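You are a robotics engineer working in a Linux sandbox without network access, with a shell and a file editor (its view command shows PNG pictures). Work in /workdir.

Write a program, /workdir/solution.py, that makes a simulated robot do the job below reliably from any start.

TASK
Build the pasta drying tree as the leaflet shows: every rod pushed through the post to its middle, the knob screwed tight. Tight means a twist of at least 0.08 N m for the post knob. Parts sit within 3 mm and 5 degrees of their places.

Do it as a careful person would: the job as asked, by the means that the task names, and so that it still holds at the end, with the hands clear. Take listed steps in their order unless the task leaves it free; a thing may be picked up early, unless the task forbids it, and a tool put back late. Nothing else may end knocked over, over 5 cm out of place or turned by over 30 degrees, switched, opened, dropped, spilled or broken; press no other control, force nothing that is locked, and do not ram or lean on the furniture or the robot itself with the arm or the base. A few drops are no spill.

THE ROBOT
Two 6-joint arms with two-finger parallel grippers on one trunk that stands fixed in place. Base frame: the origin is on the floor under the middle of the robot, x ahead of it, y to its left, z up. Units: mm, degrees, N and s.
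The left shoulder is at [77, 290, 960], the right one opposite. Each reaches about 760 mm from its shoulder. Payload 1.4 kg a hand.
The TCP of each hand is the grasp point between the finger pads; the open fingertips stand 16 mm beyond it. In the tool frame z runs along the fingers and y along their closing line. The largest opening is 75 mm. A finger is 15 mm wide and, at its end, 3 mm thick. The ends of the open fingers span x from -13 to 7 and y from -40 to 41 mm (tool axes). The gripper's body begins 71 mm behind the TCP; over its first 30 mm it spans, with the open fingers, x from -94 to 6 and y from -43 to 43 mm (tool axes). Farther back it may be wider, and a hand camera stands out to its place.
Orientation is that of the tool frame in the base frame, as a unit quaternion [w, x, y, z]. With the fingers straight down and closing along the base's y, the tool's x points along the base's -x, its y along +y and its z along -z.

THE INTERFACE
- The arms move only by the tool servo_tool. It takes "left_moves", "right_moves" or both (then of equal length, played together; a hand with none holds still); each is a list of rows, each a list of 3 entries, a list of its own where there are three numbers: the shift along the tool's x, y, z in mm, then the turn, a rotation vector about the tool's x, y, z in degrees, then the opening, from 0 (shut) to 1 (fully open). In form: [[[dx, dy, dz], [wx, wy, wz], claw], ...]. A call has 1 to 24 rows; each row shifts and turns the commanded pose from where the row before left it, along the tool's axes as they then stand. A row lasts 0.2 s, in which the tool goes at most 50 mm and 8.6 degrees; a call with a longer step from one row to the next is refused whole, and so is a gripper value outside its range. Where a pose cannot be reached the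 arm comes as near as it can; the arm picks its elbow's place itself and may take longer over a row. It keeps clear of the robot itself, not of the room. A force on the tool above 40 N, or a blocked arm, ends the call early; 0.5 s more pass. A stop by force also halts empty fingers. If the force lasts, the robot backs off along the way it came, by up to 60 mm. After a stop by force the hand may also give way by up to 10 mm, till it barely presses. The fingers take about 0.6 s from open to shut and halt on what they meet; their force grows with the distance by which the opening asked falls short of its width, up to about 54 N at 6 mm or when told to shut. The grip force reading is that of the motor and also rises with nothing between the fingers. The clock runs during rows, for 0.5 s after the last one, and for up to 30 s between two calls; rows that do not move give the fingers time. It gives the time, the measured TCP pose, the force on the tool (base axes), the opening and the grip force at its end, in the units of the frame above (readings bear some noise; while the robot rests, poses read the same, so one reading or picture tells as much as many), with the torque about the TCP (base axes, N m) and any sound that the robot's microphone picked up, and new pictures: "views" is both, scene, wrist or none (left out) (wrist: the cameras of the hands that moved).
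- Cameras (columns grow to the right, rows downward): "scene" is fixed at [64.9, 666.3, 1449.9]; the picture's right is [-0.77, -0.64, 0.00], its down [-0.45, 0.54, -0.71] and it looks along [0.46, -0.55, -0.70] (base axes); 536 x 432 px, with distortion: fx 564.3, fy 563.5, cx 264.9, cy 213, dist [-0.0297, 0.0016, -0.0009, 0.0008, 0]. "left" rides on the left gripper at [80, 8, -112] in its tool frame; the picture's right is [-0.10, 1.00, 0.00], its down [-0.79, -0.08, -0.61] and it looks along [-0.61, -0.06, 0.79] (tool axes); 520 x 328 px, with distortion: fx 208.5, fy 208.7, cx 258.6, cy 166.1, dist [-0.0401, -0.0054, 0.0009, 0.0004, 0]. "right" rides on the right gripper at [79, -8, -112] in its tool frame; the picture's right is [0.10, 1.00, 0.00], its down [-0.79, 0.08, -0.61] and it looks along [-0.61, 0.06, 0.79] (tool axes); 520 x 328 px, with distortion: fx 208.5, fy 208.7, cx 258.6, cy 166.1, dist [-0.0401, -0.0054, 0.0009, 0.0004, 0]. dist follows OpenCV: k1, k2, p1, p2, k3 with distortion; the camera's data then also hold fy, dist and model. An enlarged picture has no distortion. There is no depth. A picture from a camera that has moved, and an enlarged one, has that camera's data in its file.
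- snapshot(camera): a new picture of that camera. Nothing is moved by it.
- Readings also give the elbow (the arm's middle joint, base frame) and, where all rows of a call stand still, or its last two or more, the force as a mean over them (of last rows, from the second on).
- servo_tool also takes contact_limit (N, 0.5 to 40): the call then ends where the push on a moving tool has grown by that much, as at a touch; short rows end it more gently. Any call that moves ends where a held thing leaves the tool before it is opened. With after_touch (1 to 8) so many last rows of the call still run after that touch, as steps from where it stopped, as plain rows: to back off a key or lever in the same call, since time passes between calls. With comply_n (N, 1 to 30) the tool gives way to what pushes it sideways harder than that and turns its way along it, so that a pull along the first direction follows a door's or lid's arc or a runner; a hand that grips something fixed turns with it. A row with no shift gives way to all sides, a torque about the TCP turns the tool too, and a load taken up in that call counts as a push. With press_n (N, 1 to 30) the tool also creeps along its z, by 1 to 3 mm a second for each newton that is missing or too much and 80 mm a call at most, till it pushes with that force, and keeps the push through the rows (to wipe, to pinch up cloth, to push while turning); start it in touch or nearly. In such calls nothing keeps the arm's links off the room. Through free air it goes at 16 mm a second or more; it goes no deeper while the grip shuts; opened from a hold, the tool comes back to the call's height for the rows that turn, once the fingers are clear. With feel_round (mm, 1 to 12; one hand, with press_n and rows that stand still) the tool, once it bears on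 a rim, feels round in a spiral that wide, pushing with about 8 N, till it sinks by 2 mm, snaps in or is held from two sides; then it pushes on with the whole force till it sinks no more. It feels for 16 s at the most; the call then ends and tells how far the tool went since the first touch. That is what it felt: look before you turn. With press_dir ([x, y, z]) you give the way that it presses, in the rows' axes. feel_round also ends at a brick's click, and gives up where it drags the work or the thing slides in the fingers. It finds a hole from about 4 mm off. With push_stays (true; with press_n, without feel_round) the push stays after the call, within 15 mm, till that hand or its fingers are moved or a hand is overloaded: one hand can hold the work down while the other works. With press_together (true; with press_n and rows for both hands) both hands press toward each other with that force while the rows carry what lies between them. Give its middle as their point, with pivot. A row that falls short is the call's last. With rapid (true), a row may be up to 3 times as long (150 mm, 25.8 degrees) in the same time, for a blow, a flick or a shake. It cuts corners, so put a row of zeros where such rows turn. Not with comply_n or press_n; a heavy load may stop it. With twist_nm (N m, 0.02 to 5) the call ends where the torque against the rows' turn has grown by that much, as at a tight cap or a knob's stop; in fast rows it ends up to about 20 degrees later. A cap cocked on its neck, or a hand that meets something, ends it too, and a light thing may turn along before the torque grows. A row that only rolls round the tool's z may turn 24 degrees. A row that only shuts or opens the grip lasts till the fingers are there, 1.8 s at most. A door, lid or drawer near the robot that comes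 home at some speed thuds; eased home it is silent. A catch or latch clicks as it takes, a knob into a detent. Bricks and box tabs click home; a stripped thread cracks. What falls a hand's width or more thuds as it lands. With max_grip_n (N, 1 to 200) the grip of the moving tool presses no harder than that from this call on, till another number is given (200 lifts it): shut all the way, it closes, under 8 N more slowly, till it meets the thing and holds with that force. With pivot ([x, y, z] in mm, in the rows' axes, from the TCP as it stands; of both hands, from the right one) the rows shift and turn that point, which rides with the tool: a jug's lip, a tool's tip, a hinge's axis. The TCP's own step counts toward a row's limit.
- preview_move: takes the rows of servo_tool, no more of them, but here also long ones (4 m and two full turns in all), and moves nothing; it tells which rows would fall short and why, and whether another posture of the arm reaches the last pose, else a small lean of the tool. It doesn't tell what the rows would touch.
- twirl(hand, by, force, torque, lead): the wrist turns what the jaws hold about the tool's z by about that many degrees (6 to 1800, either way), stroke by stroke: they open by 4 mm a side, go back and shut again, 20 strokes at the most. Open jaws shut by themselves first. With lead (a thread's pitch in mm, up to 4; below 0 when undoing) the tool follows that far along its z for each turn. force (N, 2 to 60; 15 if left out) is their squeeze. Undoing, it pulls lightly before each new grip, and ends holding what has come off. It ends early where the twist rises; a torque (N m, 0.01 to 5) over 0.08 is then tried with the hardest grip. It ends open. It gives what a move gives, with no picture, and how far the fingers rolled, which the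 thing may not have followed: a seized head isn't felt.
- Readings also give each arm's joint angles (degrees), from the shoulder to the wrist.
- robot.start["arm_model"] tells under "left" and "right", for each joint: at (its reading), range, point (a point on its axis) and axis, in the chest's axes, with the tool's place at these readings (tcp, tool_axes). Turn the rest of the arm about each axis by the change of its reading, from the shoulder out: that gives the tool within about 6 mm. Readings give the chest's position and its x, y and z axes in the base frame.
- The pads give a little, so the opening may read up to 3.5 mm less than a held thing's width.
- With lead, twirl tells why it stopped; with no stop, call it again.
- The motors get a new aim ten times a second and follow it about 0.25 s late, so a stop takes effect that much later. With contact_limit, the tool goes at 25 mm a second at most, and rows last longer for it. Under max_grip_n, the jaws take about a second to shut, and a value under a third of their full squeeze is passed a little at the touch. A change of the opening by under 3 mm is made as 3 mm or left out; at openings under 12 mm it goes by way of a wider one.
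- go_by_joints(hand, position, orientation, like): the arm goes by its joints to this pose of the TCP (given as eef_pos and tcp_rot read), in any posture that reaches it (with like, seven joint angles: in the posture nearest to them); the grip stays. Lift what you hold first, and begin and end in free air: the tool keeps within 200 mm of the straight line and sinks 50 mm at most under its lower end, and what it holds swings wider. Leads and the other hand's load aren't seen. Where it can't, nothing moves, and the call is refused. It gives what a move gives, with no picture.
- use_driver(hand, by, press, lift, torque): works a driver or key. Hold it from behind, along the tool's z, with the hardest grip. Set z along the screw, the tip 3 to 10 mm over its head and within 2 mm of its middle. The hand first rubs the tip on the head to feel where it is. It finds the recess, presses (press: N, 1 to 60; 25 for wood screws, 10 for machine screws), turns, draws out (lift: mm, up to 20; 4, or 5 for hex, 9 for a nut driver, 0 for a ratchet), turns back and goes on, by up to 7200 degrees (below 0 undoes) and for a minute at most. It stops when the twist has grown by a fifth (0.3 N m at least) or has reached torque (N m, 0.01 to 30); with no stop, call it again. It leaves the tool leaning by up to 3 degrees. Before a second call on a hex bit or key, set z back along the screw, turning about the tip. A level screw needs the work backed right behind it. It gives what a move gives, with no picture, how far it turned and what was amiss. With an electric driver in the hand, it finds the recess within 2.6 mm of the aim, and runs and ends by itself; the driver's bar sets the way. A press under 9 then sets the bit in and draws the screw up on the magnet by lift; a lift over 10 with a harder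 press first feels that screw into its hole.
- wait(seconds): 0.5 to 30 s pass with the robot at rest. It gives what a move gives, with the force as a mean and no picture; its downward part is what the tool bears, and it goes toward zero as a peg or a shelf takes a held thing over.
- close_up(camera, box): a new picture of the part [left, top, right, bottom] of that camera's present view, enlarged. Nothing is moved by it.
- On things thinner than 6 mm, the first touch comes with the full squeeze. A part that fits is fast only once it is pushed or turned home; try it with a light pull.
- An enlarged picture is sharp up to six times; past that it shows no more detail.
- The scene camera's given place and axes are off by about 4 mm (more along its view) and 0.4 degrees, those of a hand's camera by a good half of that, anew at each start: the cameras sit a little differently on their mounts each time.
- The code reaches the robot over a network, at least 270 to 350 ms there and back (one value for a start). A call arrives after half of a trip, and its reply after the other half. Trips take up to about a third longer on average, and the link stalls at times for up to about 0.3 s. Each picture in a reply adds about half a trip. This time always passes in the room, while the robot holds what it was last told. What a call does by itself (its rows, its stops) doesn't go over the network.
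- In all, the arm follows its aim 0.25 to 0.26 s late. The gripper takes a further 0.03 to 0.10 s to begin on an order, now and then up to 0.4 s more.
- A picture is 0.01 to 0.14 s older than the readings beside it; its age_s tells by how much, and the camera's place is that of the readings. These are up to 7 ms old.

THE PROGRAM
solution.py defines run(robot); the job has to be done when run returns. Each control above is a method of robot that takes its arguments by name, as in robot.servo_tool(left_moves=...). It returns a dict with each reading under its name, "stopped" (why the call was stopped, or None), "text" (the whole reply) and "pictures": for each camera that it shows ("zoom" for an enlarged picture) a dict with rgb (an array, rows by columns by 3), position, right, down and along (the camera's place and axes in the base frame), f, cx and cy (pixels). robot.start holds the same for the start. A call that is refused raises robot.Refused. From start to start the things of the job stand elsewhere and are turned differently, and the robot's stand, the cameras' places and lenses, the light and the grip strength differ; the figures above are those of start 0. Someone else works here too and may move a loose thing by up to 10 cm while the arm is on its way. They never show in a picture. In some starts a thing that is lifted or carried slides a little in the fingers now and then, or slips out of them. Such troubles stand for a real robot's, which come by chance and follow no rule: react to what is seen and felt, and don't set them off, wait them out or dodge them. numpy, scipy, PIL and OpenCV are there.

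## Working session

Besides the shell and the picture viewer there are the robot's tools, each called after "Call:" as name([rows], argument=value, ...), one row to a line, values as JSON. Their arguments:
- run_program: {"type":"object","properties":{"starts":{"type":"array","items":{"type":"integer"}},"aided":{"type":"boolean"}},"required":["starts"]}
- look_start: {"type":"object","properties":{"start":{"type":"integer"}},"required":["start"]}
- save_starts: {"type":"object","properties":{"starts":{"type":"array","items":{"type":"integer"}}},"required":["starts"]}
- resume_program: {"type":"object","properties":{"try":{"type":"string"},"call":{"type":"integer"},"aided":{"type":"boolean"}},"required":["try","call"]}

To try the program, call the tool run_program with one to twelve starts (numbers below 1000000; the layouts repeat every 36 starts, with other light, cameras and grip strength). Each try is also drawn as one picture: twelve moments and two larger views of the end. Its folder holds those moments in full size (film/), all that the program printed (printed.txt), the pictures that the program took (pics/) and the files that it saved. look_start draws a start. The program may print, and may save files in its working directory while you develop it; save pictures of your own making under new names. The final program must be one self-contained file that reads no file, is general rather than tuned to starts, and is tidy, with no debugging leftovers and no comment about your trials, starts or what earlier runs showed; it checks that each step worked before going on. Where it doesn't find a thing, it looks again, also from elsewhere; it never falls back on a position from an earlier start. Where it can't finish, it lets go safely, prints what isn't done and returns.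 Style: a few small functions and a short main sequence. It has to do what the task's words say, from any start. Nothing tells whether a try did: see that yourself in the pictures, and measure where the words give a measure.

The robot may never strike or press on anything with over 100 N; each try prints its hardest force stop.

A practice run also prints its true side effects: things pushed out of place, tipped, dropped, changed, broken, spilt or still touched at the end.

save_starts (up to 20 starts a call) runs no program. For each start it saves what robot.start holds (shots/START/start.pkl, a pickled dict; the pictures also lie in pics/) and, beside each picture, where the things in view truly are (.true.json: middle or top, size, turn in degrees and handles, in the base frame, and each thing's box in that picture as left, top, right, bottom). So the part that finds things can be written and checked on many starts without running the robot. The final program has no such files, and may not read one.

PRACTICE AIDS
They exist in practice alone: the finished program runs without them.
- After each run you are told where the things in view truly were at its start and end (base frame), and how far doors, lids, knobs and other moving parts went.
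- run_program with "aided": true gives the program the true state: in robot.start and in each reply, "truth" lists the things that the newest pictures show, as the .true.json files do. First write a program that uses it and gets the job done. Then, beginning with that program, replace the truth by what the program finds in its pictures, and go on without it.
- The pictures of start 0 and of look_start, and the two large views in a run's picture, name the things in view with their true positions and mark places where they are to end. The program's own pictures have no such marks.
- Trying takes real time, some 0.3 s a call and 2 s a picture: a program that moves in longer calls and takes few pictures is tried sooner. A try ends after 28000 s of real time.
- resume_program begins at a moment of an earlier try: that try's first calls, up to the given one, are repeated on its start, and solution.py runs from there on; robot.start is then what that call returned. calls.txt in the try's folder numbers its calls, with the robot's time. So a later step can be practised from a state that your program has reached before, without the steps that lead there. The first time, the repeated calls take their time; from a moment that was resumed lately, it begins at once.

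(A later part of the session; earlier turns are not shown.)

```bash
cd /workdir; cat src/m4_cell.py
```

```text
# ---------------------------------------------------------------- the work place

class Part:
    """A part of the kit: its outline, the balls that fill it, and where it was last seen."""

    def __init__(self, name, shape, balls, weight, resting, plan):
        self.name, self.shape, self.balls, self.weight = name, shape, balls, weight
        self.resting = resting                  # its pose when it lies on the board
        self.plan = plan                        # its colour, length, width and height as seen from above
        self.lies, self.hand = None, None

    @property
    def pose(self):
        return self.lies if self.hand is None else self.hand.tool @ self.lies

    def put(self, pose, hand=None):
        if self.hand:
            self.hand.holds = None
        self.lies, self.hand = pose, hand
        if hand:
            self.lies, hand.holds = inv(hand.tool) @ pose, self


FOOT = np.vstack([chain([-100, y, 0], [100, y, 0], 14) for y in (-10, 10)]), 1.5, shift(0, 0, 12), (1, 220, 44, 18)
POST = (np.vstack([grid([0], [0], np.arange(12, POST_TOP, 12), [POST_R + 1]), grid((-4, 4), [0], (-14, -4), [9])]),
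        2.1, frame([-134, 0, 18], Z, X), (1, 312, 36, 20))
ROD = chain([0, 0, -136], [0, 0, 136], 6), .15, frame([0, 0, 9], -Z, X), (2, 280, 10, 10)
BALL = np.array([[0, 0, 8, 14], [0, 0, 24, 18.]]), .15, np.eye(4), (1, 30, 30, 22)


class Cell:
    """The robot, the board and the parts."""

    def __init__(self, robot):
        self.robot = robot
        self.arms = self.left, self.right = Arm(robot, "left"), Arm(robot, "right")
        self.lower = Part("lower foot", lambda eye: foot_shape(eye, True), *FOOT)
        self.cross = Part("cross foot", lambda eye: foot_shape(eye, False), *FOOT)
        self.post = Part("post", post_shape, *POST)
        self.knob = Part("knob", knob_shape, *BALL)
        self.rods = [Part(f"rod {k + 1}", rod_shape, *ROD) for k in range(len(RACK))]
        self.parts = [self.lower, self.cross, self.post, self.knob] + self.rods
        self.board = None
        self.random = np.random.default_rng(0)

    def other(self, arm):
        return self.right if arm is self.left else self.left

    def load(self, arm):
        return carried(arm.holds.lies, arm.holds.balls) if arm.holds else np.zeros((0, 4))

    def obstacles(self, arm, ignore=()):
        other = self.other(arm)
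        return np.vstack([other.balls(other.q)] + [
            carried(p.pose, p.balls) for p in self.parts
            if p.lies is not None and p.hand is not arm and p not in ignore])

    def clearance(self, arm, q, obstacles, opening=None, load=None):
        """How far the arm and its load are from everything else, for each row of joint angles."""
        load = self.load(arm) if load is None else load
        balls = arm.balls(np.atleast_2d(q), opening, load)
        upper, links = len(UPPER_ARM), len(UPPER_ARM) + len(FOREARM) + len(WRIST)
        hand = balls.shape[1] - len(load)
        x, y, z, r = np.moveaxis(carried_each(inv(self.board), balls), -1, 0)
        room = np.minimum(np.minimum(z + 6, y + 416), 210 + .3 * z - x) - r      # board, wall, leaflet
        room[:, links:] = np.minimum(room, balls[..., 0] - r - 120)[:, links:]     # the robot's trunk
        return np.array([min(near, gap(b, obstacles), gap(b[links:], b[:upper]), gap(b[hand:], b[:links]))
                         for b, near in zip(balls, room[:, upper:].min(1))])

    def route(self, arm, goal, margin=22):
        """Stations on a free way to these joint angles. Near its ends the way may be as tight as they are."""
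        start, obstacles = arm.q, self.obstacles(arm)
        tight = [(q, min(margin, self.clearance(arm, q, obstacles)[0] - 2)) for q in (start, goal)]

        def free(qs):
            need = np.minimum(margin, np.min([c + .6 * np.abs(qs - q).max(1) for q, c in tight], 0))
            return all((self.clearance(arm, qs[k::4], obstacles) >= need[k::4]).all() for k in range(min(4, len(qs))))

        def joined(a, b):
            return free(np.linspace(a, b, int(norm((a - b) * TRAVEL) / 2) + 4))

        if joined(start, goal):
            return [goal]
        for spread in (8, 18, 30, 45):
            vias = start + self.random.random((60, 1)) * (goal - start) + self.random.normal(0, spread, (60, 6))
            vias = sorted((v for v in vias if arm.slack(v) > 3 and free(v[None])),
                          key=lambda v: norm((v - start) * TRAVEL) + norm((v - goal) * TRAVEL))
            out, home = [], []
            for via in vias:
                leaves, arrives = joined(start, via), joined(via, goal)
                if leaves and arrives:
                    return [via, goal]
                out += [via] * leaves
                home += [via] * arrives
            for a, b in itertools.product(out[:5], home[:5]):
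                if joined(a, b):
                    return [a, b, goal]
        raise Trouble(f"no free way for the {arm.name} arm")

    def travel(self, arm, pose):
        goal = arm.ik(pose)
        if arm.slack(goal) < 0:
            raise Trouble(f"out of the {arm.name} arm's reach")
        arm.sweep(*self.route(arm, goal))
        arm.confirm()

    def park(self, arm):
        self.travel(arm, hand_pose([240, 270 * arm.side, 1000], -15 * arm.side, 90))


TRAVEL = np.array([1, 1, 1, .6, .6, .5])                    # how much each joint counts toward a way's length


def carried_each(T, balls):
    return np.concatenate([apply(T, balls[..., :3]), balls[..., 3:]], -1)


def gap(a, b):
    return (cdist(a[:, :3], b[:, :3]) - a[:, 3:] - b[:, 3]).min(initial=999)


# ---------------------------------------------------------------- the first look round

SURVEY = [(290, 270, 1000, 0, 90, 0), (360, 170, 980, -100, 90, 40), (380, 120, 890, -40, 50, 100),
          (330, 220, 890, -60, 50, -40), (400, 100, 890, -10, 60, 0),
          (390, 40, 910, -40, 90, -70), (350, 90, 920, -80, 100, -60), (270, 80, 960, 10, 50, 110)]


def find_mount(arm, views):
    """How far the camera sits from its given place, by where the open fingers show in its pictures."""
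    own = [copy.copy(view) for view in views if view.arm is arm]
    for view in own:
        view.pose = arm.camera_as_read
    fit = Fit(own, lambda x: [(inv(shift(x)), fingers_shape)], [3, 3, 3], (10, 6, 3, 2))
    return fit.x if fit.share > .7 else np.zeros(3)


def calibrate(cell, sightings, mounts):
    """Fits each arm's joint offsets, base and camera mount, and the board's place, to sightings of the board."""
    expected = np.ravel([np.r_[np.zeros(9), mount, np.zeros(3)] for mount in mounts])
    spread = np.array([.7, .7, .7, 3, 3, 3, 15, 15, 4, .5, .5, 1, .3, .3, .3] * 2)
    usual = [arm.ik(hand_pose([380, 250 * arm.side, 800], 0, 90)) for arm in cell.arms]
    terms = []
    for view, fit in sightings:
        seen = inv(view.pose) @ fit.poses[0]
        wobble = np.array([untwist(inv(seen) @ twist(d) @ seen) for d in np.diag([.7, .7, .7, .15, .15, .15])])
        terms.append((view, inv(seen), np.linalg.cholesky(inv(2 * inv(fit.information) + wobble.T @ wobble))))

    def misfit(x):
        astray = []
        for arm, own, q in zip(cell.arms, x[:30].reshape(2, 15), usual):
            arm.offset, arm.base = own[:6], shift(own[6:9]) @ arm.base_as_read
            arm.camera = twist(own[9:]) @ arm.camera_as_read
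            astray += list((arm.fk(q + arm.offset) - arm.fk(q))[:3, 3] + own[6:9])
        cell.board = shift(x[30], x[31], BOARD_Z) @ turn(Z, x[32])
        errors = np.array([untwist(unseen @ inv(view.arm.camera_at(view.q_read)) @ cell.board) @ weight
                           for view, unseen, weight in terms])
        errors /= (1 + (errors ** 2).sum(1, keepdims=True) / 30) ** .35
        return np.r_[errors.ravel(), (x[:30] - expected) / spread, np.array(astray) / 3]

    misfit(least_squares(misfit, np.r_[expected, cell.board[:2, 3], 0], x_scale="jac", max_nfev=30).x)


def calibrate_on(cell, views):
    mounts = [find_mount(arm, views) for arm in cell.arms]
    sightings = [(view, sight_board(view, cell.board)) for view in views]
    for reaches in ((6, 3, 2), (3, 2, 2), None):
        sightings = [(view, fit) for view, fit in sightings if fit and fit.share > .5]
        if min(sum(view.arm is arm for view, _ in sightings) for arm in cell.arms) < 3:
            raise Trouble("the board was not found")
        calibrate(cell, sightings, mounts)
        for view in views:
            view.pose = view.arm.camera_at(view.q_read)
        if reaches:
            sightings = [(view, fit_board(view, cell.board, reaches)) for view in views]


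def look_round(cell):
    """Pictures of the board from many sides, by both hands."""
    views = []
    for arm in cell.arms:
        cell.park(cell.other(arm))
        for x, y, z, azimuth, pitch, roll in SURVEY:
            with contextlib.suppress(Trouble):
                cell.travel(arm, hand_pose([x, y * arm.side, z], azimuth * arm.side, pitch, roll * arm.side))
                views.append(arm.look())
    cell.park(cell.right)
    return views


def fit_part(part, views, guess, spread, reaches):
    return Fit(views, lambda x: [(guess @ twist(x), part.shape)], spread, reaches)


def search(cell, views, part):
    """Seeks a lying part all over the table: where the pictures agree on its colour, then by its outline."""
    colour, length, width, level = part.plan
    plans = np.array([plan_view(view, BOARD_Z + level) for view in views])
    plan = (plans[..., colour].sum(0) / (plans.sum((0, 3)) + .5)) ** 2
    cells = grid(MAP_X, MAP_Y, [BOARD_Z])
    known = np.vstack([carried(p.pose, p.balls) for p in cell.parts if p.lies is not None and p is not part])
    x, y, _ = apply(inv(cell.board), cells).T
    free = ((cdist(cells[:, :2], known[:, :2]) - known[:, 3]).min(1) > 0) & (np.abs(x) < 260) & (np.abs(y) < 470)

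    def template(x, y):
        outside = np.maximum(np.abs(x) - length / 2, np.abs(y) - width / 2)
        return ((outside < 0) - .6 * ((outside > 3) & (outside < 12)))[:, None]

    yaws = np.arange(-90, 90, 4) if length > width else [0]
    places = best_matches((plan * free.reshape(plan.shape))[..., None], template, 4 * int(length / 8 + 5), yaws, 3)
    return [fit_part(part, views, shift(BOARD_Z * Z) @ place @ part.resting, [8, 8, 8, 8, 2, 4], (6, 4, 3, 2))
            for place in places]


def survey(cell):
    """Finds the board and all parts, and calibrates both arms on the way."""
    pictures = cell.robot.start["pictures"].values()
    first = [sight_board(View(p, camera_pose(p), white_balance(p["rgb"]))) for p in pictures]
    places = [fit.poses[0][:2, 3] for fit in first if fit]
    cell.board = shift(*(np.median(places, 0) if places else (400, 0)), BOARD_Z)
    views = look_round(cell)
    calibrate_on(cell, views)
    cell.post.put(cell.board @ CRADLE)
    for rod, place in zip(cell.rods, RACK):
        rod.put(cell.board @ place)
    return views
```

```bash
cd /workdir; cat src/m5_hands.py src/m6_fit.py
```

```text
# ---------------------------------------------------------------- picking and placing

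def lifted(pose, height):
    return shift(0, 0, height) @ pose


def merit(cell, arm, poses, ignore=(), opening=None, load=None):
    """How comfortably the arm takes all these poses; below zero where it cannot."""
    q = np.array([arm.ik(pose) for pose in poses])
    slack = arm.slack(q).min()
    if slack < 0:
        return -99
    obstacles = np.vstack([carried(p.pose, p.balls) for p in cell.parts
                           if p.lies is not None and p.hand is None and p not in ignore])
    room = cell.clearance(arm, q, obstacles, opening, load).min()
    return min(slack - 3, 2 * room + 4, 8 + min(slack, 25) / 2 + min(room, 12))


def measure(cell, part, views, spread=(6, 6, 3, 2, 2, 4), reaches=(10, 6, 3, 2)):
    fit = fit_part(part, views, part.pose, spread, reaches)
    log('measure', part.name, fit.x, fit.count, '%.2f' % fit.share); show(part.name.replace(' ', ''), views, [(fit.poses[0], part.shape)], 2)
    if fit.share < .55 or fit.count < 25:
        return False
    part.put(fit.poses[0], part.hand)
    return True


def unhidden(cell, part):
    """A part's outline without what the other parts hide."""
    balls = np.vstack([carried(inv(part.pose) @ p.pose, p.balls)
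                       for p in cell.parts if p is not part and p.lies is not None])

    def shape(eye):
        outline = part.shape(eye)
        return only(outline, ~behind_balls(outline[:, :3], eye, balls))
    return shape


def observe(cell, views, *wanted, reaches=(9, 5, 3, 2, 1)):
    """Fits parts, each given with its spread, to views; those from other stops than the first may be a little off."""
    parts, spreads = zip(*wanted)
    things = [(part.pose, unhidden(cell, part)) for part in parts]
    stops = [[view for view in views if view.stop == stop] for stop in dict.fromkeys(view.stop for view in views)]
    middles = [stop[0].pose @ shift(0, 0, 150) for stop in stops[1:]]

    def errors(x):
        return [np.eye(4)] + [T @ twist(v) @ inv(T) for T, v in zip(middles, x.reshape(-1, 6)[len(parts):])]

    def model(x):
        return [(error @ pose @ twist(v), shape, *stop) for stop, error in zip(stops, errors(x))
                for (pose, shape), v in zip(things, x.reshape(-1, 6))]

    fit = Fit(views, model, np.ravel(spreads + ((3, 3, 3, .5, .5, .5),) * len(middles)), reaches)
    log('observe', [p.name for p in parts], fit.x.round(1).tolist(), [(int(a), round(float(b), 2)) for a, b in map(fit.support, range(len(fit.poses)))]) #dev
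    show('obs', views, model(fit.x), 1.5) #dev
    for part, pose in zip(parts, fit.poses):
        part.put(pose, part.hand)
    for stop, error in zip(stops, errors(fit.x)):
        for view in stop:
            view.pose = inv(error) @ view.pose
        if stop[0].stop[1] == stop[0].arm.moves:
            stop[0].arm.sight = inv(error) @ stop[0].arm.sight
    return fit


def pick(cell, arm, part, grasp, opening, width):
    arm.opening = opening
    cell.travel(arm, part.pose @ grasp @ shift(0, 0, -60))
    if not measure(cell, part, [arm.look()]):
        raise Trouble(f"the {part.name} is not where it was")
    arm.glide(part.pose @ grasp @ shift(0, 0, -25), part.pose @ grasp, step=6)
    log('at grasp', untwist(inv(part.pose @ grasp) @ arm.tool))
    held = arm.set_fingers(0)
    log('width', held)
    part.put(part.pose, arm)
    arm.glide(lifted(arm.tool, 60))
    if abs(arm.width - width) > 4:
        raise Trouble(f"the {part.name} is not in the hand")


def put_down(cell, arm, part, place, opening):
    tool = place @ inv(part.lies)
    cell.travel(arm, lifted(tool, 50))
    arm.glide(lifted(tool, 12), lifted(tool, -2), step=4)
    part.put(place)
    arm.set_fingers(opening)
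    arm.glide(arm.tool @ shift(0, 0, -60))


def foot_grasps(places):
    return [shift(x, 0, 9) @ turn(Z, flip) @ turn(Y, 180 - lean)
            for x in places for flip in (0, 180) for lean in (0, 15, 30, -15)]


# ---------------------------------------------------------------- fitting parts together

def viewpoints(cell, eye, focus, wanted, keep_out=np.zeros((0, 4)), hiding=None):
    """Joint angles at which a hand's camera sees the focus from about one of the wanted directions, best first."""
    options, wanted = [], unit(np.array(wanted, float))
    for _ in range(1500):
        ideal = wanted[cell.random.integers(len(wanted))]
        way, far = unit(ideal + cell.random.normal(0, .3, 3)), cell.random.uniform(125, 260)
        camera = (frame(focus + far * way, cell.random.normal(size=3), -way)
                  @ turn(Y, cell.random.uniform(-28, 28)) @ turn(X, -20))
        q = eye.ik(camera @ inv(eye.camera))
        if eye.slack(q) > 3:
            cost = 6 * norm(way - ideal) + far / 50 + norm((q - eye.q) * TRAVEL) / 150
            options.append((cost, q, camera[:3, 3]))
    obstacles = np.vstack([cell.obstacles(eye), keep_out])
    other = cell.other(eye)
    hiding = other.balls(other.q) if hiding is None else hiding
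    for _, q, place in sorted(options, key=lambda option: option[0]):
        if not behind_balls(focus[None], place, hiding)[0] and cell.clearance(eye, q, obstacles)[0] > 22:
            yield q


def watch(cell, eye, focus, wanted, **more):
    for q in itertools.islice(viewpoints(cell, eye, focus, wanted, **more), 5):
        with contextlib.suppress(Trouble):
            return eye.sweep(*cell.route(eye, q))
    raise Trouble(f"the {eye.name} hand finds no place to look from")


def round_about(point, size):
    return point + size * np.vstack([np.eye(3), -np.eye(3)])


def engage(arm, part, nose, mouth, see, depth, tolerance, tries=12):
    """Brings the nose of a held part (a frame on it) into a mouth (a function that gives its frame) along their z."""
    def error():
        return untwist(inv(mouth()) @ part.pose @ nose)

    def tool_for(z):
        return mouth() @ shift(0, 0, z) @ inv(part.lies @ nose)

    run_up, lags = arm.run_up(tool_for(-14), tool_for(-3)), [untwist(inv(arm.tool) @ arm.wanted)]
    for _ in range(tries):
        for _ in range(6):
            arm.close_in(tool_for(-3) @ twist(np.mean(lags[-3:], 0)), run_up)
            lags.append(untwist(inv(arm.tool) @ arm.wanted))
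            log('  by readings', error()) #dev
            if norm(error()[:2]) < tolerance:
                see()
                log('  by sight', error()) #dev
                if norm(error()[:2]) < tolerance:
                    break
        back = arm.wanted
        arm.glide(shift(mouth()[:3, 2] * (depth + 3)) @ back, step=3)
        see()
        log('pushed', error(), arm.force) #dev
        if error()[2] > depth / 3:
            return
        arm.glide(shift(mouth()[:3, 2] * -5) @ back, step=4)
        see()
    raise Trouble(f"the {part.name} does not go in")
```

```bash
cd /workdir; cat dev/mk.sh dev/harness.py dev/draw.py dev/lib.py dev/see.py dev/t19.py
```

```text
#!/bin/bash
# mk.sh experiment.py : sources + harness + experiment -> solution.py
cd /workdir; cat src/m*.py dev/draw.py dev/harness.py dev/$1 > solution.py; python3 -c "import ast;ast.parse(open('solution.py').read())" && wc -l solution.py


# ---------------------------------------------------------------- dev harness
import pickle, time, traceback, os
np.set_printoptions(precision=2, suppress=True, linewidth=190)
LOG = []
def log(*a): print('[%d]' % SPY.n, *a, file=open('log.txt', 'a'))
class Spy:
    def __init__(s, robot, n=0):
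        global SPY
        SPY = s; s.__dict__.update(r=robot, start=robot.start, Refused=robot.Refused, n=n, last=robot.start, truth={})
        LOG.append(('start', {}, robot.start, time.time())); s.note(robot.start)
    def note(s, r):
        for t in r.get('truth') or []:
            s.truth[t['name']] = t
    def __getattr__(s, name):
        if name.startswith('__'): raise AttributeError(name)
        def f(**k):
            r = getattr(s.r, name)(**k); s.n += 1; LOG.append((name, k, r, time.time())); s.note(r)
            if 'left_eef_pos' in r: s.last = r
            return r
        return f
def save(): pickle.dump(LOG, open('log.pkl', 'wb'))
def show(name, views, things=(), scale=1, cols=3):
    ims = overlay(views, things, scale)
    h = max(i.shape[0] for i in ims); w = max(i.shape[1] for i in ims); cols = min(cols, len(ims))
    out = np.zeros((h * ((len(ims) + cols - 1) // cols), w * cols, 3), np.uint8)
    for k, im in enumerate(ims): out[k // cols * h:k // cols * h + im.shape[0], k % cols * w:k % cols * w + im.shape[1]] = im
    cv2.imwrite('o%04d_%s.jpg' % (SPY.n, name), out[:, :, ::-1], [1, 92])
def checkpoint(cell, name, **extra):
    arms = [{k: v for k, v in a.__dict__.items() if k not in ('robot', 'wide', 'holds')} for a in cell.arms]
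    parts = [(p.lies, p.hand and p.hand.name) for p in cell.parts]
    more = {k: v for k, v in cell.__dict__.items() if isinstance(v, (np.ndarray, int, float))}
    pickle.dump((SPY.n, SPY.first, arms, parts, more, extra), open('ck_%s.pkl' % name, 'wb')); log('checkpoint', name, 'call', SPY.n)
def restore(robot, path):
    n, first, arms, parts, more, extra = pickle.load(open('/workdir/runs/' + path, 'rb'))
    spy = Spy(robot, n); spy.__dict__.update(start=first, first=first); cell = Cell(spy)
    for a, d in zip(cell.arms, arms): a.__dict__.update(d)
    for p, (lies, hand) in zip(cell.parts, parts): 
        p.lies, p.hand = lies, hand and getattr(cell, hand)
        if hand: p.hand.holds = p
    cell.__dict__.update(more)
    return cell, extra
def fresh(robot):
    spy = Spy(robot); spy.first = robot.start
    return Cell(spy)
def tr(*names): return [(n, SPY.truth[n]['centre'], SPY.truth[n]['yaw'], SPY.truth[n]['tilt']) for n in names if n in SPY.truth]
def guarded(f):
    def run(robot):
        try: f(robot)
        except Exception: log(traceback.format_exc())
        finally: save()
    return run
def overlay(views,things,scale=1):
    out=[]
    for v in views:
        im=np.uint8(np.clip(v.layers[...,:3]*(150/np.percentile(v.layers[...,:3],85))-3,0,255)); im=cv2.resize(im,None,fx=scale,fy=scale,interpolation=cv2.INTER_CUBIC)
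        for pose,shape,*o in things:
            if o and v not in o: continue
            E=seen_at(inv(v.pose)@pose,shape); E=E[E[:,7]>0]
            if not len(E): continue
            e,n,w,sh=find_edges(v,E,2); uv=v.pixel(E[:,:3]); good=(w>.2)&(np.abs(((uv-e)*n).sum(1))<1.2)
            for p,g,s,ok in zip(uv,good,sh,v.shows(uv)):
                if ok: cv2.circle(im,tuple(int(round(((q+.5)*scale-.5)*8)) for q in p),8,(0,255,0) if g else (255,0,0) if s else (255,255,0),-1,cv2.LINE_AA,3)
        out.append(im)
    return out
def campose(p): return frame(p['position'],np.array(p['right']),np.array(p['along']))
import glob,pickle,json
from util import *
for f in sorted(glob.glob('/workdir/src/m*.py'))+['/workdir/dev/draw.py']: exec(compile(open(f).read(),f,'exec'))
np.set_printoptions(precision=2,suppress=True,linewidth=190)
def truth(s):
    T={}
    for c in ['scene','left','right']:
        for t in json.load(open(f'/workdir/shots/{s}/pics/000_{c}.true.json'))['things']: T[(t['name'],tuple(t['centre']))]=t
    return list(T.values())
def survey_views(run,s):
    L=load(run,s)
    class Rb: start=L[0][2]
    c=Cell(Rb); V=[]
    for n,k,r,t in L[1:]:
        if 'left_eef_pos' in r:
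            for a in c.arms: a.take_reading(r)
        elif n=='snapshot':
            a=c.left if k['camera']=='left' else c.right; p=r['pictures'][a.name]
            v=View(p,a.camera_at(a.q_read),a.balance); v.q_read,v.arm=a.q_read,a; V.append(v)
    return c,V
def true_board(s):
    T=truth(s); b=[t for t in T if t['name']=='dowel board'][0]
    ys=np.array([t['centre'][:2] for t in T if t['name']=='drying rod']); return shift(*b['centre'][:2],752)@turn(Z,-np.degrees(np.polyfit(ys[:,1],ys[:,0],1)[0]))
def calibrated(s,run=10):
    c,V=survey_views(run,s); A,c.board=pickle.load(open(f'/tmp/cal{s}.pkl','rb'))
    for a,o in zip(c.arms,A): a.offset,a.base,a.camera=o
    for v in V: v.pose=v.arm.camera_at(v.q_read)
    c.post.put(c.board @ CRADLE)
    for rod, place in zip(c.rods, RACK): rod.put(c.board @ place)
    return c,V
class Replay:
    """feeds recorded replies to an experiment offline"""
    Refused=type('Refused',(Exception,),{})
    def __init__(s,L): s.L=L; s.start=L[0][2]; s.i=0
    def __getattr__(s,name):
        if name.startswith('__'): raise AttributeError(name)
        def f(**k):
            s.i+=1; assert s.L[s.i][0]==name,(s.i,name,s.L[s.i][0]); return s.L[s.i][2]
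        return f
exec(open('/workdir/dev/harness.py').read())
def offline(run,ck,start=None):
    """cell restored from a checkpoint + generator of (call, view) with the arms' readings kept current"""
    L=load(run,start); os.makedirs('/tmp/off',exist_ok=True); os.chdir('/tmp/off'); os.system('rm -f /tmp/off/*')
    cell,x=restore(Replay(L),ck); n0=SPY.n
    def gen():
        for i,(n,k,r,t) in enumerate(L[1:]):
            SPY.n=n0+i+1
            if 'left_eef_pos' in r:
                for a in cell.arms:
                    if a.name+'_moves' in k or k.get('hand')==a.name: a.take_reading(r); a.moves+=1; a.sight=np.eye(4)
            else:
                a=getattr(cell,k['camera']); p=list(r['pictures'].values())[0]
                v=View(p,a.sight@a.camera_at(a.q_read),a.balance,p['f']/a.wide.focal[0]); v.arm,v.q_read,v.stop=a,a.q_read,(a.name,a.moves); yield v
    return cell,x,gen()
def log(*a): print('[%d]'%SPY.n,*a)
import sys,glob,cv2,numpy as np
sys.path.insert(0,'/workdir/dev'); from util import mont,rdir
# see.py RUN[:START] cols size pattern...
r=sys.argv[1].split(':'); d=rdir(int(r[0]),r[1] if len(r)>1 else None); F=[f for p in sys.argv[4:] for f in sorted(glob.glob(d+'/'+p))]
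mont([cv2.imread(f)[:,:,::-1] for f in F],'a',int(sys.argv[2]),[f.split('/')[-1][:-4] for f in F],float(sys.argv[3])); print(len(F))
import sys; from lib import *
# crop one tile out of several obs pictures: t19.py run tile names...
d=rdir(int(sys.argv[1])); k=int(sys.argv[2]); F=[f for p in sys.argv[3:] for f in sorted(glob.glob(d+'/'+p))]
mont([cv2.imread(f)[:492,780*k:780*k+780,::-1] for f in F],'a',2,[f[-14:] for f in F],.9)
```

```bash
cd /workdir; for f in e3 e7 e8 e12 e13 t21 t22 util; do echo "#### $f"; cat dev/$f.py; done; ls runs; cat runs/022_start0/log.txt | head -50
```

```text
#### e3
@guarded
def run(robot):
    cell = fresh(robot); V = survey(cell)
    for p in (cell.lower, cell.cross, cell.knob): p.put(max(search(cell, V, p), key=lambda f: f.share).poses[0])
    checkpoint(cell, 'survey')
    spot = shift(420, 40, 764) @ turn(Z, -30)
    def plan(part, grasps, places, arms):
        opts = [(min(merit(cell, a, [part.pose @ g, part.pose @ g @ shift(0, 0, -60)], [part], 62), merit(cell, a, [p @ g, lifted(p @ g, 50)], [cell.lower, part], 62)), a, g, p) for a in arms for g in grasps for p in places]
        best = max(opts, key=lambda o: o[0]); log(best[0], best[1].name, untwist(best[2])); return best[1:]
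    arm, g, place = plan(cell.lower, foot_grasps((-42, 42)), [spot, spot @ turn(Z, 180)], cell.arms)
    pick(cell, arm, cell.lower, g, 62, 44)
    measure(cell, cell.lower, [arm.look()], (2, 1, 2, 2, 2, 2))
    put_down(cell, arm, cell.lower, place, 62)
    measure(cell, cell.lower, [arm.look()]); log(untwist(cell.lower.pose), tr('lower foot'))
    cell.park(arm)
    grasps = [g for g in foot_grasps((-45, 45)) if (inv(g) @ [0, 0, 0, 1])[0] > 0]
    arm, g, place = plan(cell.cross, grasps, [cell.lower.pose @ turn(Z, a) for a in (90, -90)], cell.arms)
    pick(cell, arm, cell.cross, g, 62, 44)
    cell.travel(arm, lifted(place @ inv(cell.cross.lies), 45))
    arm.glide(lifted(place @ inv(cell.cross.lies), 28), step=4)
    checkpoint(cell, 'cross')
    v = arm.look(); w = arm.look(apply(cell.lower.pose, grid((-50, 50), (-40, 40), (0, 40))))
    show('hover', [v, w], [(p.pose, p.shape) for p in (cell.lower, cell.cross)], 2)
#### e7
def goal(arm): return arm.fk(arm.goal + arm.offset)
@guarded
def run(robot):
    cell, _ = restore(robot, '011_start0/ck_cross.pkl'); arm, eye = cell.left, cell.right; lower, cross, post = cell.lower, cell.cross, cell.post
    focus = lower.pose[:3, 3] + 20 * Z
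    watch(cell, eye, focus, [turn(Z, a)[:3, :3] @ (lower.pose[:3, 0] + .8 * Z) for a in (45, 135, 225, 315)])
    log('eye', eye.camera_at(eye.q_read)[:3, 3] - focus)
    home = turn(Z, -90)
    def rel():
        observe(cell, [arm.look(), eye.look(round_about(focus, 70))], (lower, (3, 3, 1.5, .3, .3, 2)), (cross, (2, 1, 2, 1, 2, 1)))
        return untwist(inv(lower.pose @ home) @ cross.pose)
    for k in range(6):
        r = rel(); log('rel', r)
        want = lower.pose @ home @ shift(0, 0, 27); g = want @ inv(cross.pose) @ goal(arm)
        arm.close_in(lifted(g, 14), g); r = rel(); log('rel', r)
        if np.abs(r[:2]).max() > 1: continue
        arm.glide(lifted(g, -31), step=3); r = rel(); log('   down', r, arm.force, tr('lower foot', 'cross foot'))
        if r[2] < 2: break
        arm.glide(lifted(g, 4), step=3)
    arm.glide(lifted(goal(arm), -12), step=2); log('pressed', rel(), arm.force)
    arm.glide(lifted(goal(arm), 10), step=2)
    cross.put(cross.pose); arm.set_fingers(62); arm.glide(arm.tool @ shift(0, 0, -60)); log(rel(), tr('lower foot', 'cross foot'))
    cell.park(eye)
    checkpoint(cell, 'feet')
    opts = []
    for h, lean, around, flip, spin, a in itertools.product((65, 150), (0, 10, 20), range(-70, 71, 10), (0, 180), (0, 180), cell.arms):
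        g = turn(Z, around) @ hand_pose([0, 0, h], 180, lean, flip)
        P = post.pose @ g; Q = lower.pose @ shift(0, 0, 12) @ turn(Z, spin) @ g
        m = min(merit(cell, a, [P, P @ shift(0, 0, -60)], [post], 56), merit(cell, a, [Q, lifted(Q, 50)], [post], 40))
        opts.append((m, h, lean, around, flip, spin, a.name, g))
    opts.sort(key=lambda o: -o[0])
    for o in opts[:15]: log(o[:-1])
#### e8
def goal(arm): return arm.fk(arm.goal + arm.offset)
@guarded
def run(robot):
    cell, _ = restore(robot, '015_start0/ck_feet.pkl'); arm, eye = cell.left, cell.right; lower, cross, post = cell.lower, cell.cross, cell.post
    opts = []
    for h, lean, around, spin in itertools.product((68,), (-10, 0, 10, 20), (15, 20, 25), (0, 180)):
        g = turn(Z, around) @ hand_pose([0, 0, h], 180, lean) @ shift(0, 0, -8)
        P = post.pose @ g; Q = lower.pose @ shift(0, 0, 12) @ turn(Z, spin) @ g
        m = (merit(cell, arm, [P, P @ shift(0, 0, -60)], [post], 50), merit(cell, arm, [Q, lifted(Q, 50)], [post], 40))
        opts.append((min(m), m, h, lean, around, spin, g))
    opts.sort(key=lambda o: -o[0])
    for o in opts[:8]: log(np.array(o[1]), o[2:-1])
    spin, g = opts[0][-2:]
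    pick(cell, arm, post, g, 52, 36)
    home = lower.pose @ shift(0, 0, 12) @ turn(Z, spin)
    cell.travel(arm, lifted(home @ inv(post.lies), 60))
    arm.glide(lifted(home @ inv(post.lies), 36), step=4)
    focus = lower.pose[:3, 3] + 22 * Z
    watch(cell, eye, focus, [turn(Z, a)[:3, :3] @ (lower.pose[:3, 0] + .5 * Z) for a in (45, 135, 225, 315)])
    log('eye', eye.camera_at(eye.q_read)[:3, 3] - focus)
    checkpoint(cell, 'post', spin=spin)
    V = [arm.look(), eye.look(), eye.look(round_about(focus, 30)), arm.look(round_about(focus, 30))]
    show('hover', V, [(p.pose, p.shape) for p in (cell.lower, cell.cross, post)], 1.5, 2)
#### e12
@guarded
def run(robot):
    cell, x = restore(robot, '016_start0/ck_post.pkl'); arm, eye = cell.left, cell.right; lower, cross, post = cell.lower, cell.cross, cell.post
    focus = lower.pose[:3, 3] + 22 * Z
    arm.glide(lifted(arm.tool, 15))
    def mouth(): return cross.pose @ shift(0, 0, 12) @ turn(Z, 90 + x['spin']) @ turn(X, 180)
    nose = shift(0, 0, -22) @ turn(X, 180); part = post
    def see(s=1): observe(cell, [arm.look(), eye.look(round_about(focus, 45))], (cross, (2 * s, 2 * s, s, .3, .3, s)), (post, (s, s, s, .5 * s, .5 * s, s)))
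    def error(): return untwist(inv(mouth()) @ part.pose @ nose)
    def tool_for(z): return mouth() @ shift(0, 0, z) @ inv(part.lies @ nose)
    observe(cell, [arm.look(), eye.look()], (cross, (4, 4, 2, .3, .3, 2)), (post, (3, 3, 3, 1, 1, 2))); see()
    run_up, lags = arm.run_up(tool_for(-14), tool_for(-2)), [untwist(inv(arm.tool) @ arm.wanted)]
    for trial in range(5):
        for _ in range(10):
            arm.close_in(tool_for(-1.5) @ twist(np.mean(lags[-3:], 0)), run_up)
            lags.append(untwist(inv(arm.tool) @ arm.wanted))
            if norm(error()[:2]) < .8:
                see(); log('  by sight', error())
                if norm(error()[:2]) < .8: break
        g = arm.wanted
        def extra(r): return [l for l in r['text'].split('\n') if not l.startswith(('left', 'right', 'chest', 't:'))]
        for F in (2, 4, 6, 8, 10, 12, 14, 17, 20, 24, 28):
            arm.press = (post.lies @ nose)[:3, 3], -F * Z
            r = arm.play([arm.goal + arm.offset] * 3); see(); log(F, error(), arm.force, extra(r))
            if F == 4:
                checkpoint(cell, 'mouth', **x)
                for a in (2, -2, 0):
                    c = mouth(); arm.glide(c @ turn(Z, a) @ inv(c) @ g, step=3); see(); log('  yaw', a, error())
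            if error()[2] > 4: break
        return
#### e13
def extra(r): return [l for l in r['text'].split('\n') if not l.startswith(('left', 'right', 'chest', 't:'))]
@guarded
def run(robot):
    cell, x = restore(robot, '021_start0/ck_mouth.pkl'); arm, eye = cell.left, cell.right; lower, cross, post = cell.lower, cell.cross, cell.post
    focus = lower.pose[:3, 3] + 22 * Z
    def mouth(): return cross.pose @ shift(0, 0, 12) @ turn(Z, 90 + x['spin']) @ turn(X, 180)
    nose = shift(0, 0, -22) @ turn(X, 180); part = post
    def see(s=2): observe(cell, [arm.look(), eye.look(), eye.look(round_about(focus, 45))], (cross, (2 * s, 2 * s, s, .3 * s, .3 * s, s)), (post, (s, s, s, .5 * s, .5 * s, s)))
    def error(): return untwist(inv(mouth()) @ part.pose @ nose)
    def tool_for(z, yaw=0): return mouth() @ shift(0, 0, z) @ turn(Z, yaw) @ inv(part.lies @ nose)
    for P in (4, 10, 18):
        for k in range(8):
            z = min(error()[2] + 4, 22)
            arm.press = (post.lies @ nose)[:3, 3], -2.5 * Z
            r = arm.glide(*[tool_for(z, a) for a in (0, 2.5, -2.5, 0)], step=4); see(); log(k, error(), arm.force, extra(r))
            if error()[2] > 21: break
        arm.press = (post.lies @ nose)[:3, 3], -P * Z
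        r = arm.glide(tool_for(22), step=4); r = arm.play([arm.goal + arm.offset] * 4); see(); log('pressed', P, error(), arm.force, extra(r), tr('drilled post', 'cross foot', 'lower foot'))
        arm.press = None
        r = arm.glide(tool_for(22), step=4)
        checkpoint(cell, 'post_in%d' % P, **x)
        g = arm.wanted
        r = arm.glide(lifted(g, 14), step=2); see(4); log('pulled', error(), arm.force, extra(r), tr('drilled post', 'cross foot', 'lower foot'))
        r = arm.glide(lifted(g, 4), step=2); see(4)
#### t21
from lib import *
class Rb: start=pickle.load(open('/workdir/shots/0/start.pkl','rb'))
c=Cell(Rb); arm=c.right
def grasp(g,lean,flip): return shift(0,0,-g)@turn(Y,90-lean)@turn(Z,flip)@shift(0,0,-7)
# picks
opts=list(itertools.product((0,180),(70,),(-30,-15,0,15,30),(0,180)))
for s in (16,19,7,12,2,0,3,15):
    c.board=true_board(s); line_=[]
    for end,g,lean,flip in opts:
        sl=[]
        for k in (0,4,5,7):
            a=c.right if k<5 else c.left
            T=c.board@RACK[k]@turn(X,end)@grasp(g,lean,flip); sl.append(min(a.slack(a.ik(T)),a.slack(a.ik(lifted(T,50)))))
        if min(sl)>3: line_.append('e%d l%d f%d:%d'%(end,lean,flip,min(sl)))
    print(s,c.board[:2,3].round(),line_)
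# insertions, right arm
c.board=shift(420,0,752)
for tx,ty in ((350,0),(420,0),(460,0),(420,-80),(420,80)):
  c.board=shift(tx+20,ty,752); P=shift(tx,ty,776); obst=carried(P,c.post.balls)
  print('tree',tx,ty)
  for lean,flip in ((0,0),(15,0),(30,0),(0,180),(-15,180),(-30,180)):
    row=[]
    for h in (130,270):
      txt=''
      for az in range(-30,211,15):
        M=P@shift(0,0,h)@turn(Z,az)@turn(Y,90); best=(-99,0)
        for roll in range(-90,91,15):
            G=grasp(70,lean,flip); q=np.array([arm.ik(M@shift(0,0,d)@turn(Z,roll)@G) for d in (-185,-90,0)]); sl=arm.slack(q).min()
            if sl<3 or sl<best[0]: continue
            room=min(c.clearance(arm,q,obst,12,np.zeros((0,4))).min(),c.clearance(arm,q[:1],obst,12,carried(inv(G),c.rods[0].balls))[0]+8)
            best=max(best,(min(sl,2*room),roll))
        txt+='%3d'%best[0] if best[0]>0 else '  .'
      row.append(txt)
    print('  l%3d f%3d'%(lean,flip),' |'.join(row))
print(' '*11,''.join('%3d'%(a//15) for a in range(-30,211,15)))
#### t22
from lib import *
class Rb: start=pickle.load(open('/workdir/shots/0/start.pkl','rb'))
c=Cell(Rb); arm=c.right
def grasp(g,lean,flip): return shift(0,0,-g)@turn(Y,90-lean)@turn(Z,flip)@shift(0,0,-7)
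AZ=(0,90,45,135,22.5,112.5,67.5,157.5); rb=c.rods[0].balls
for tx,ty in ((346,0),(400,0),(452,0)):
  c.board=shift(tx+10,ty,752); print('tree',tx,ty)
  for g,lean,flip in ((80,0,0),(80,15,0),(80,30,0),(124,0,0),(124,15,0),(80,0,180),(80,-15,180),(80,-30,180),(124,0,180),(124,-15,180),(124,-30,180)):
    row=[]
    for k in (0,1,3,4,6,7):
      best=(-99,0,0,0,0); G=grasp(g,lean,flip)
      for az in range(45,166,15):
        P=shift(tx,ty,776)@turn(Z,az-AZ[k]); obst=np.vstack([carried(P,c.post.balls)]+[carried(P@HOLES[j],rb) for j in range(k)]); M=P@HOLES[k]@turn(Y,2)
        for roll in range(-90,91,10):
            q=np.array([arm.ik(M@shift(0,0,d)@turn(Z,roll)@G) for d in (-180,-90,-45,0)]); sl=arm.slack(q).min()
            if sl<3 or sl<best[0]: continue
            room=c.clearance(arm,q,obst,24,np.zeros((0,4))).min()
            best=max(best,(min(sl,2*room),sl,room,az,roll))
      row.append('%3d/%3d a%3d r%3d'%best[1:])
    print('  g%3d l%3d f%3d'%(g,lean,flip),' |'.join(row))
#### util
import numpy as np, cv2, pickle
def load(run):
    import glob
    d=glob.glob(f'/workdir/runs/{run:03d}_*')[0]
    return pickle.load(open(d+'/log.pkl','rb'))
def mont(ims,name,cols=3,labels=None,size=None):
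    h=max(i.shape[0] for i in ims); w=max(i.shape[1] for i in ims)
    out=np.zeros((h*((len(ims)+cols-1)//cols),w*cols,3),np.uint8)
    for k,im in enumerate(ims):
        im=np.ascontiguousarray(im).copy()
        if labels: cv2.putText(im,str(labels[k]),(4,18),0,0.6,(255,255,0),2)
        out[k//cols*h:k//cols*h+im.shape[0],k%cols*w:k%cols*w+im.shape[1]]=im
    if size: out=cv2.resize(out,None,fx=size,fy=size,interpolation=cv2.INTER_AREA)
    cv2.imwrite('/workdir/pics/'+name+'.png',out[:,:,::-1])
def pics(L):
    return [(i,c,p) for i,(n,k,r,t) in enumerate(L) for c,p in r.get('pictures',{}).items()]
import glob
def rdir(run,start=None): return sorted(glob.glob(f'/workdir/runs/{run:03d}_*'+('' if start is None else f'start{start}')))[0]
def load(run,start=None): return pickle.load(open(rdir(run,start)+'/log.pkl','rb'))
002_start1
003_start0
004_start0
005_start0
006_start0
006_start3
007_start0
008_start0
009_start0
009_start15
010_start0
010_start13
010_start15
010_start16
010_start3
010_start4
010_start7
010_start9
011_start0
012_start0
013_start0
014_start0
015_start0
016_start0
017_start0
018_start0
019_start0
020_start0
021_start0
022_start0
[110] observe ['cross foot', 'post'] [-0.4, -4.3, 1.4, -0.2, -0.3, -0.4, -0.3, -0.2, -0.1, -0.1, 0.1, 0.7, 0.6, -0.2, -2.1, -0.2, -0.1, 0.1] [(23, 0.7), (59, 0.79), (123, 0.72), (96, 0.89)]
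[110] 0 [ 1.17  0.84 18.69 -0.74  1.82 -0.59] [ 1.8 -1.5 -3. ] []
[114] observe ['cross foot', 'post'] [-0.7, 0.1, -1.2, 0.4, -0.0, -1.0, 0.3, 0.1, -0.0, 0.0, -0.2, 0.2, -1.2, 0.7, -0.1, 0.0, -0.0, -0.2] [(6, 0.86), (53, 0.75), (110, 0.72), (95, 0.84)]
[114] 1 [-0.42 -0.32 22.03 -0.03  0.59 -1.34] [ 0.9 -1.9  0.7] []
[119] observe ['cross foot', 'post'] [0.1, -0.4, -0.6, 0.0, -0.1, -0.2, 0.1, -0.0, -0.0, -0.0, -0.0, -0.1, -0.7, 0.4, -0.1, -0.1, -0.1, -0.1] [(5, 0.83), (54, 0.79), (106, 0.71), (97, 0.85)]
[119] pressed 4 [-0.65 -0.12 21.99 -0.06  0.28 -0.19] [-1.7 -0.7  5. ] [] [('drilled post', [413.0, 47.0, 916.0], -33.0, 1), ('cross foot', [414.0, 46.0, 764.0], -121.0, 0), ('lower foot', [414.0, 46.0, 764.0], -31.0, 0)]
[120] checkpoint post_in4 call 120
[124] observe ['cross foot', 'post'] [-0.4, -0.2, 2.0, 0.1, 0.0, -0.3, 1.4, 0.7, 0.2, 0.1, -0.1, 0.2, -0.0, -1.7, -0.6, 0.0, -0.1, 0.2] [(44, 0.86), (61, 0.75), (129, 0.74), (108, 0.89)]
[124] pulled [-0.05 -0.36  9.69  0.23  0.15 -0.32] [ 0.1 -1.1 -4.1] [] [('drilled post', [414.0, 48.0, 928.0], -33.0, 1), ('cross foot', [414.0, 46.0, 764.0], -122.0, 0), ('lower foot', [414.0, 46.0, 764.0], -32.0, 0)]
[128] observe ['cross foot', 'post'] [-0.3, -0.5, -0.6, 0.1, -0.1, -0.3, -0.3, -0.2, 0.1, -0.1, 0.1, 0.1, -0.2, 0.5, -0.4, -0.1, -0.1, -0.1] [(6, 0.86), (52, 0.79), (126, 0.8), (96, 0.85)]
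[132] observe ['cross foot', 'post'] [-0.2, 1.2, -0.6, 0.1, -0.1, -1.3, 0.2, 0.0, -0.1, 0.0, -0.1, 0.2, -0.7, 0.6, 0.0, 0.0, -0.1, -0.1] [(6, 0.86), (52, 0.79), (126, 0.79), (96, 0.88)]
[132] 0 [ 0.06 -0.29 22.   -0.13  0.28 -1.5 ] [-0.7 -0.2  1.9] []
[137] observe ['cross foot', 'post'] [1.3, 1.1, 0.3, -0.1, -0.2, 0.4, -0.5, -0.3, -1.1, -0.1, 0.2, -0.4, -0.8, -0.3, 0.8, 0.0, 0.0, -0.1] [(0, 0.0), (49, 0.75), (123, 0.76), (78, 0.68)]
[137] pressed 10 [ 1.88  1.11 25.99 -0.54  0.48  0.81] [-1.  -1.6  9.8] [] [('drilled post', [414.0, 47.0, 916.0], -35.0, 0), ('cross foot', [415.0, 46.0, 764.0], -124.0, 0), ('lower foot', [415.0, 46.0, 764.0], -34.0, 0)]
[138] checkpoint post_in10 call 138
[142] observe ['cross foot', 'post'] [1.0, 0.5, 0.9, -0.4, 0.3, -0.5, 0.6, 0.3, 1.1, 0.2, -0.4, 0.0, -0.0, -1.2, 1.2, 0.1, -0.0, 0.1] [(40, 0.73), (64, 0.77), (138, 0.75), (104, 0.9)]
[142] pulled [ 0.52  0.    8.6   0.65 -0.17 -0.61] [ 0.4 -0.2 -3.6] [] [('drilled post', [416.0, 48.0, 930.0], -34.0, 1), ('cross foot', [416.0, 46.0, 764.0], -124.0, 0), ('lower foot', [416.0, 46.0, 764.0], -34.0, 0)]
[146] observe ['cross foot', 'post'] [-0.2, -0.2, -0.4, 0.0, -0.1, -0.2, -0.5, -0.3, -0.1, -0.1, 0.0, 0.3, 0.1, 0.5, -0.3, -0.1, -0.0, -0.1] [(7, 0.78), (59, 0.79), (130, 0.78), (95, 0.89)]
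[150] observe ['cross foot', 'post'] [-1.8, 0.1, -0.8, 0.1, -0.1, -1.1, 0.2, 0.1, -0.0, 0.0, -0.0, 0.1, 0.2, 1.3, -1.5, -0.0, -0.0, -0.1] [(6, 0.86), (55, 0.8), (118, 0.75), (97, 0.87)]
[150] 0 [ 0.35  0.05 22.05 -0.28  0.22 -1.42] [ 1.3 -1.1  0.3] []
[155] observe ['cross foot', 'post'] [1.6, -3.3, -0.0, 0.1, -0.2, 0.2, -0.9, -0.5, 2.3, -0.4, 0.8, -0.4, -3.3, -0.8, -1.3, 0.2, 0.1, -0.2] [(0, 0.0), (47, 0.82), (124, 0.73), (70, 0.74)]
[155] pressed 18 [ 3.57  2.2  27.56 -1.17  1.45  0.64] [-1.3 -1.4 17.7] [] [('drilled post', [415.0, 47.0, 916.0], -36.0, 0), ('cross foot', [415.0, 47.0, 764.0], -126.0, 0), ('lower foot', [415.0, 46.0, 764.0], -35.0, 0)]
[156] checkpoint post_in18 call 156
[160] observe ['cross foot', 'post'] [1.9, -3.5, 1.4, -0.0, 0.5, -1.4, 2.2, 1.1, -2.1, 0.5, -0.9, 0.5, 1.8, -1.1, 2.0, 0.0, -0.0, 0.2] [(54, 0.77), (61, 0.78), (138, 0.78), (98, 0.87)]
[160] pulled [ 0.3   0.44 11.99  1.09  1.08 -1.92] [-0.1 -1.  -3.8] [] [('drilled post', [414.0, 50.0, 926.0], -36.0, 1), ('cross foot', [410.0, 49.0, 764.0], -126.0, 0), ('lower foot', [410.0, 49.0, 764.0], -36.0, 0)]
[164] observe ['cross foot', 'post'] [-0.5, 5.8, -1.2, -0.3, -0.2, 0.9, -0.4, -0.2, -0.1, -0.0, 0.1, -0.0, -0.3, 0.8, 0.4, -0.2, -0.1, -0.1] [(21, 0.66), (58, 0.77), (132, 0.76), (105, 0.84)]
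```

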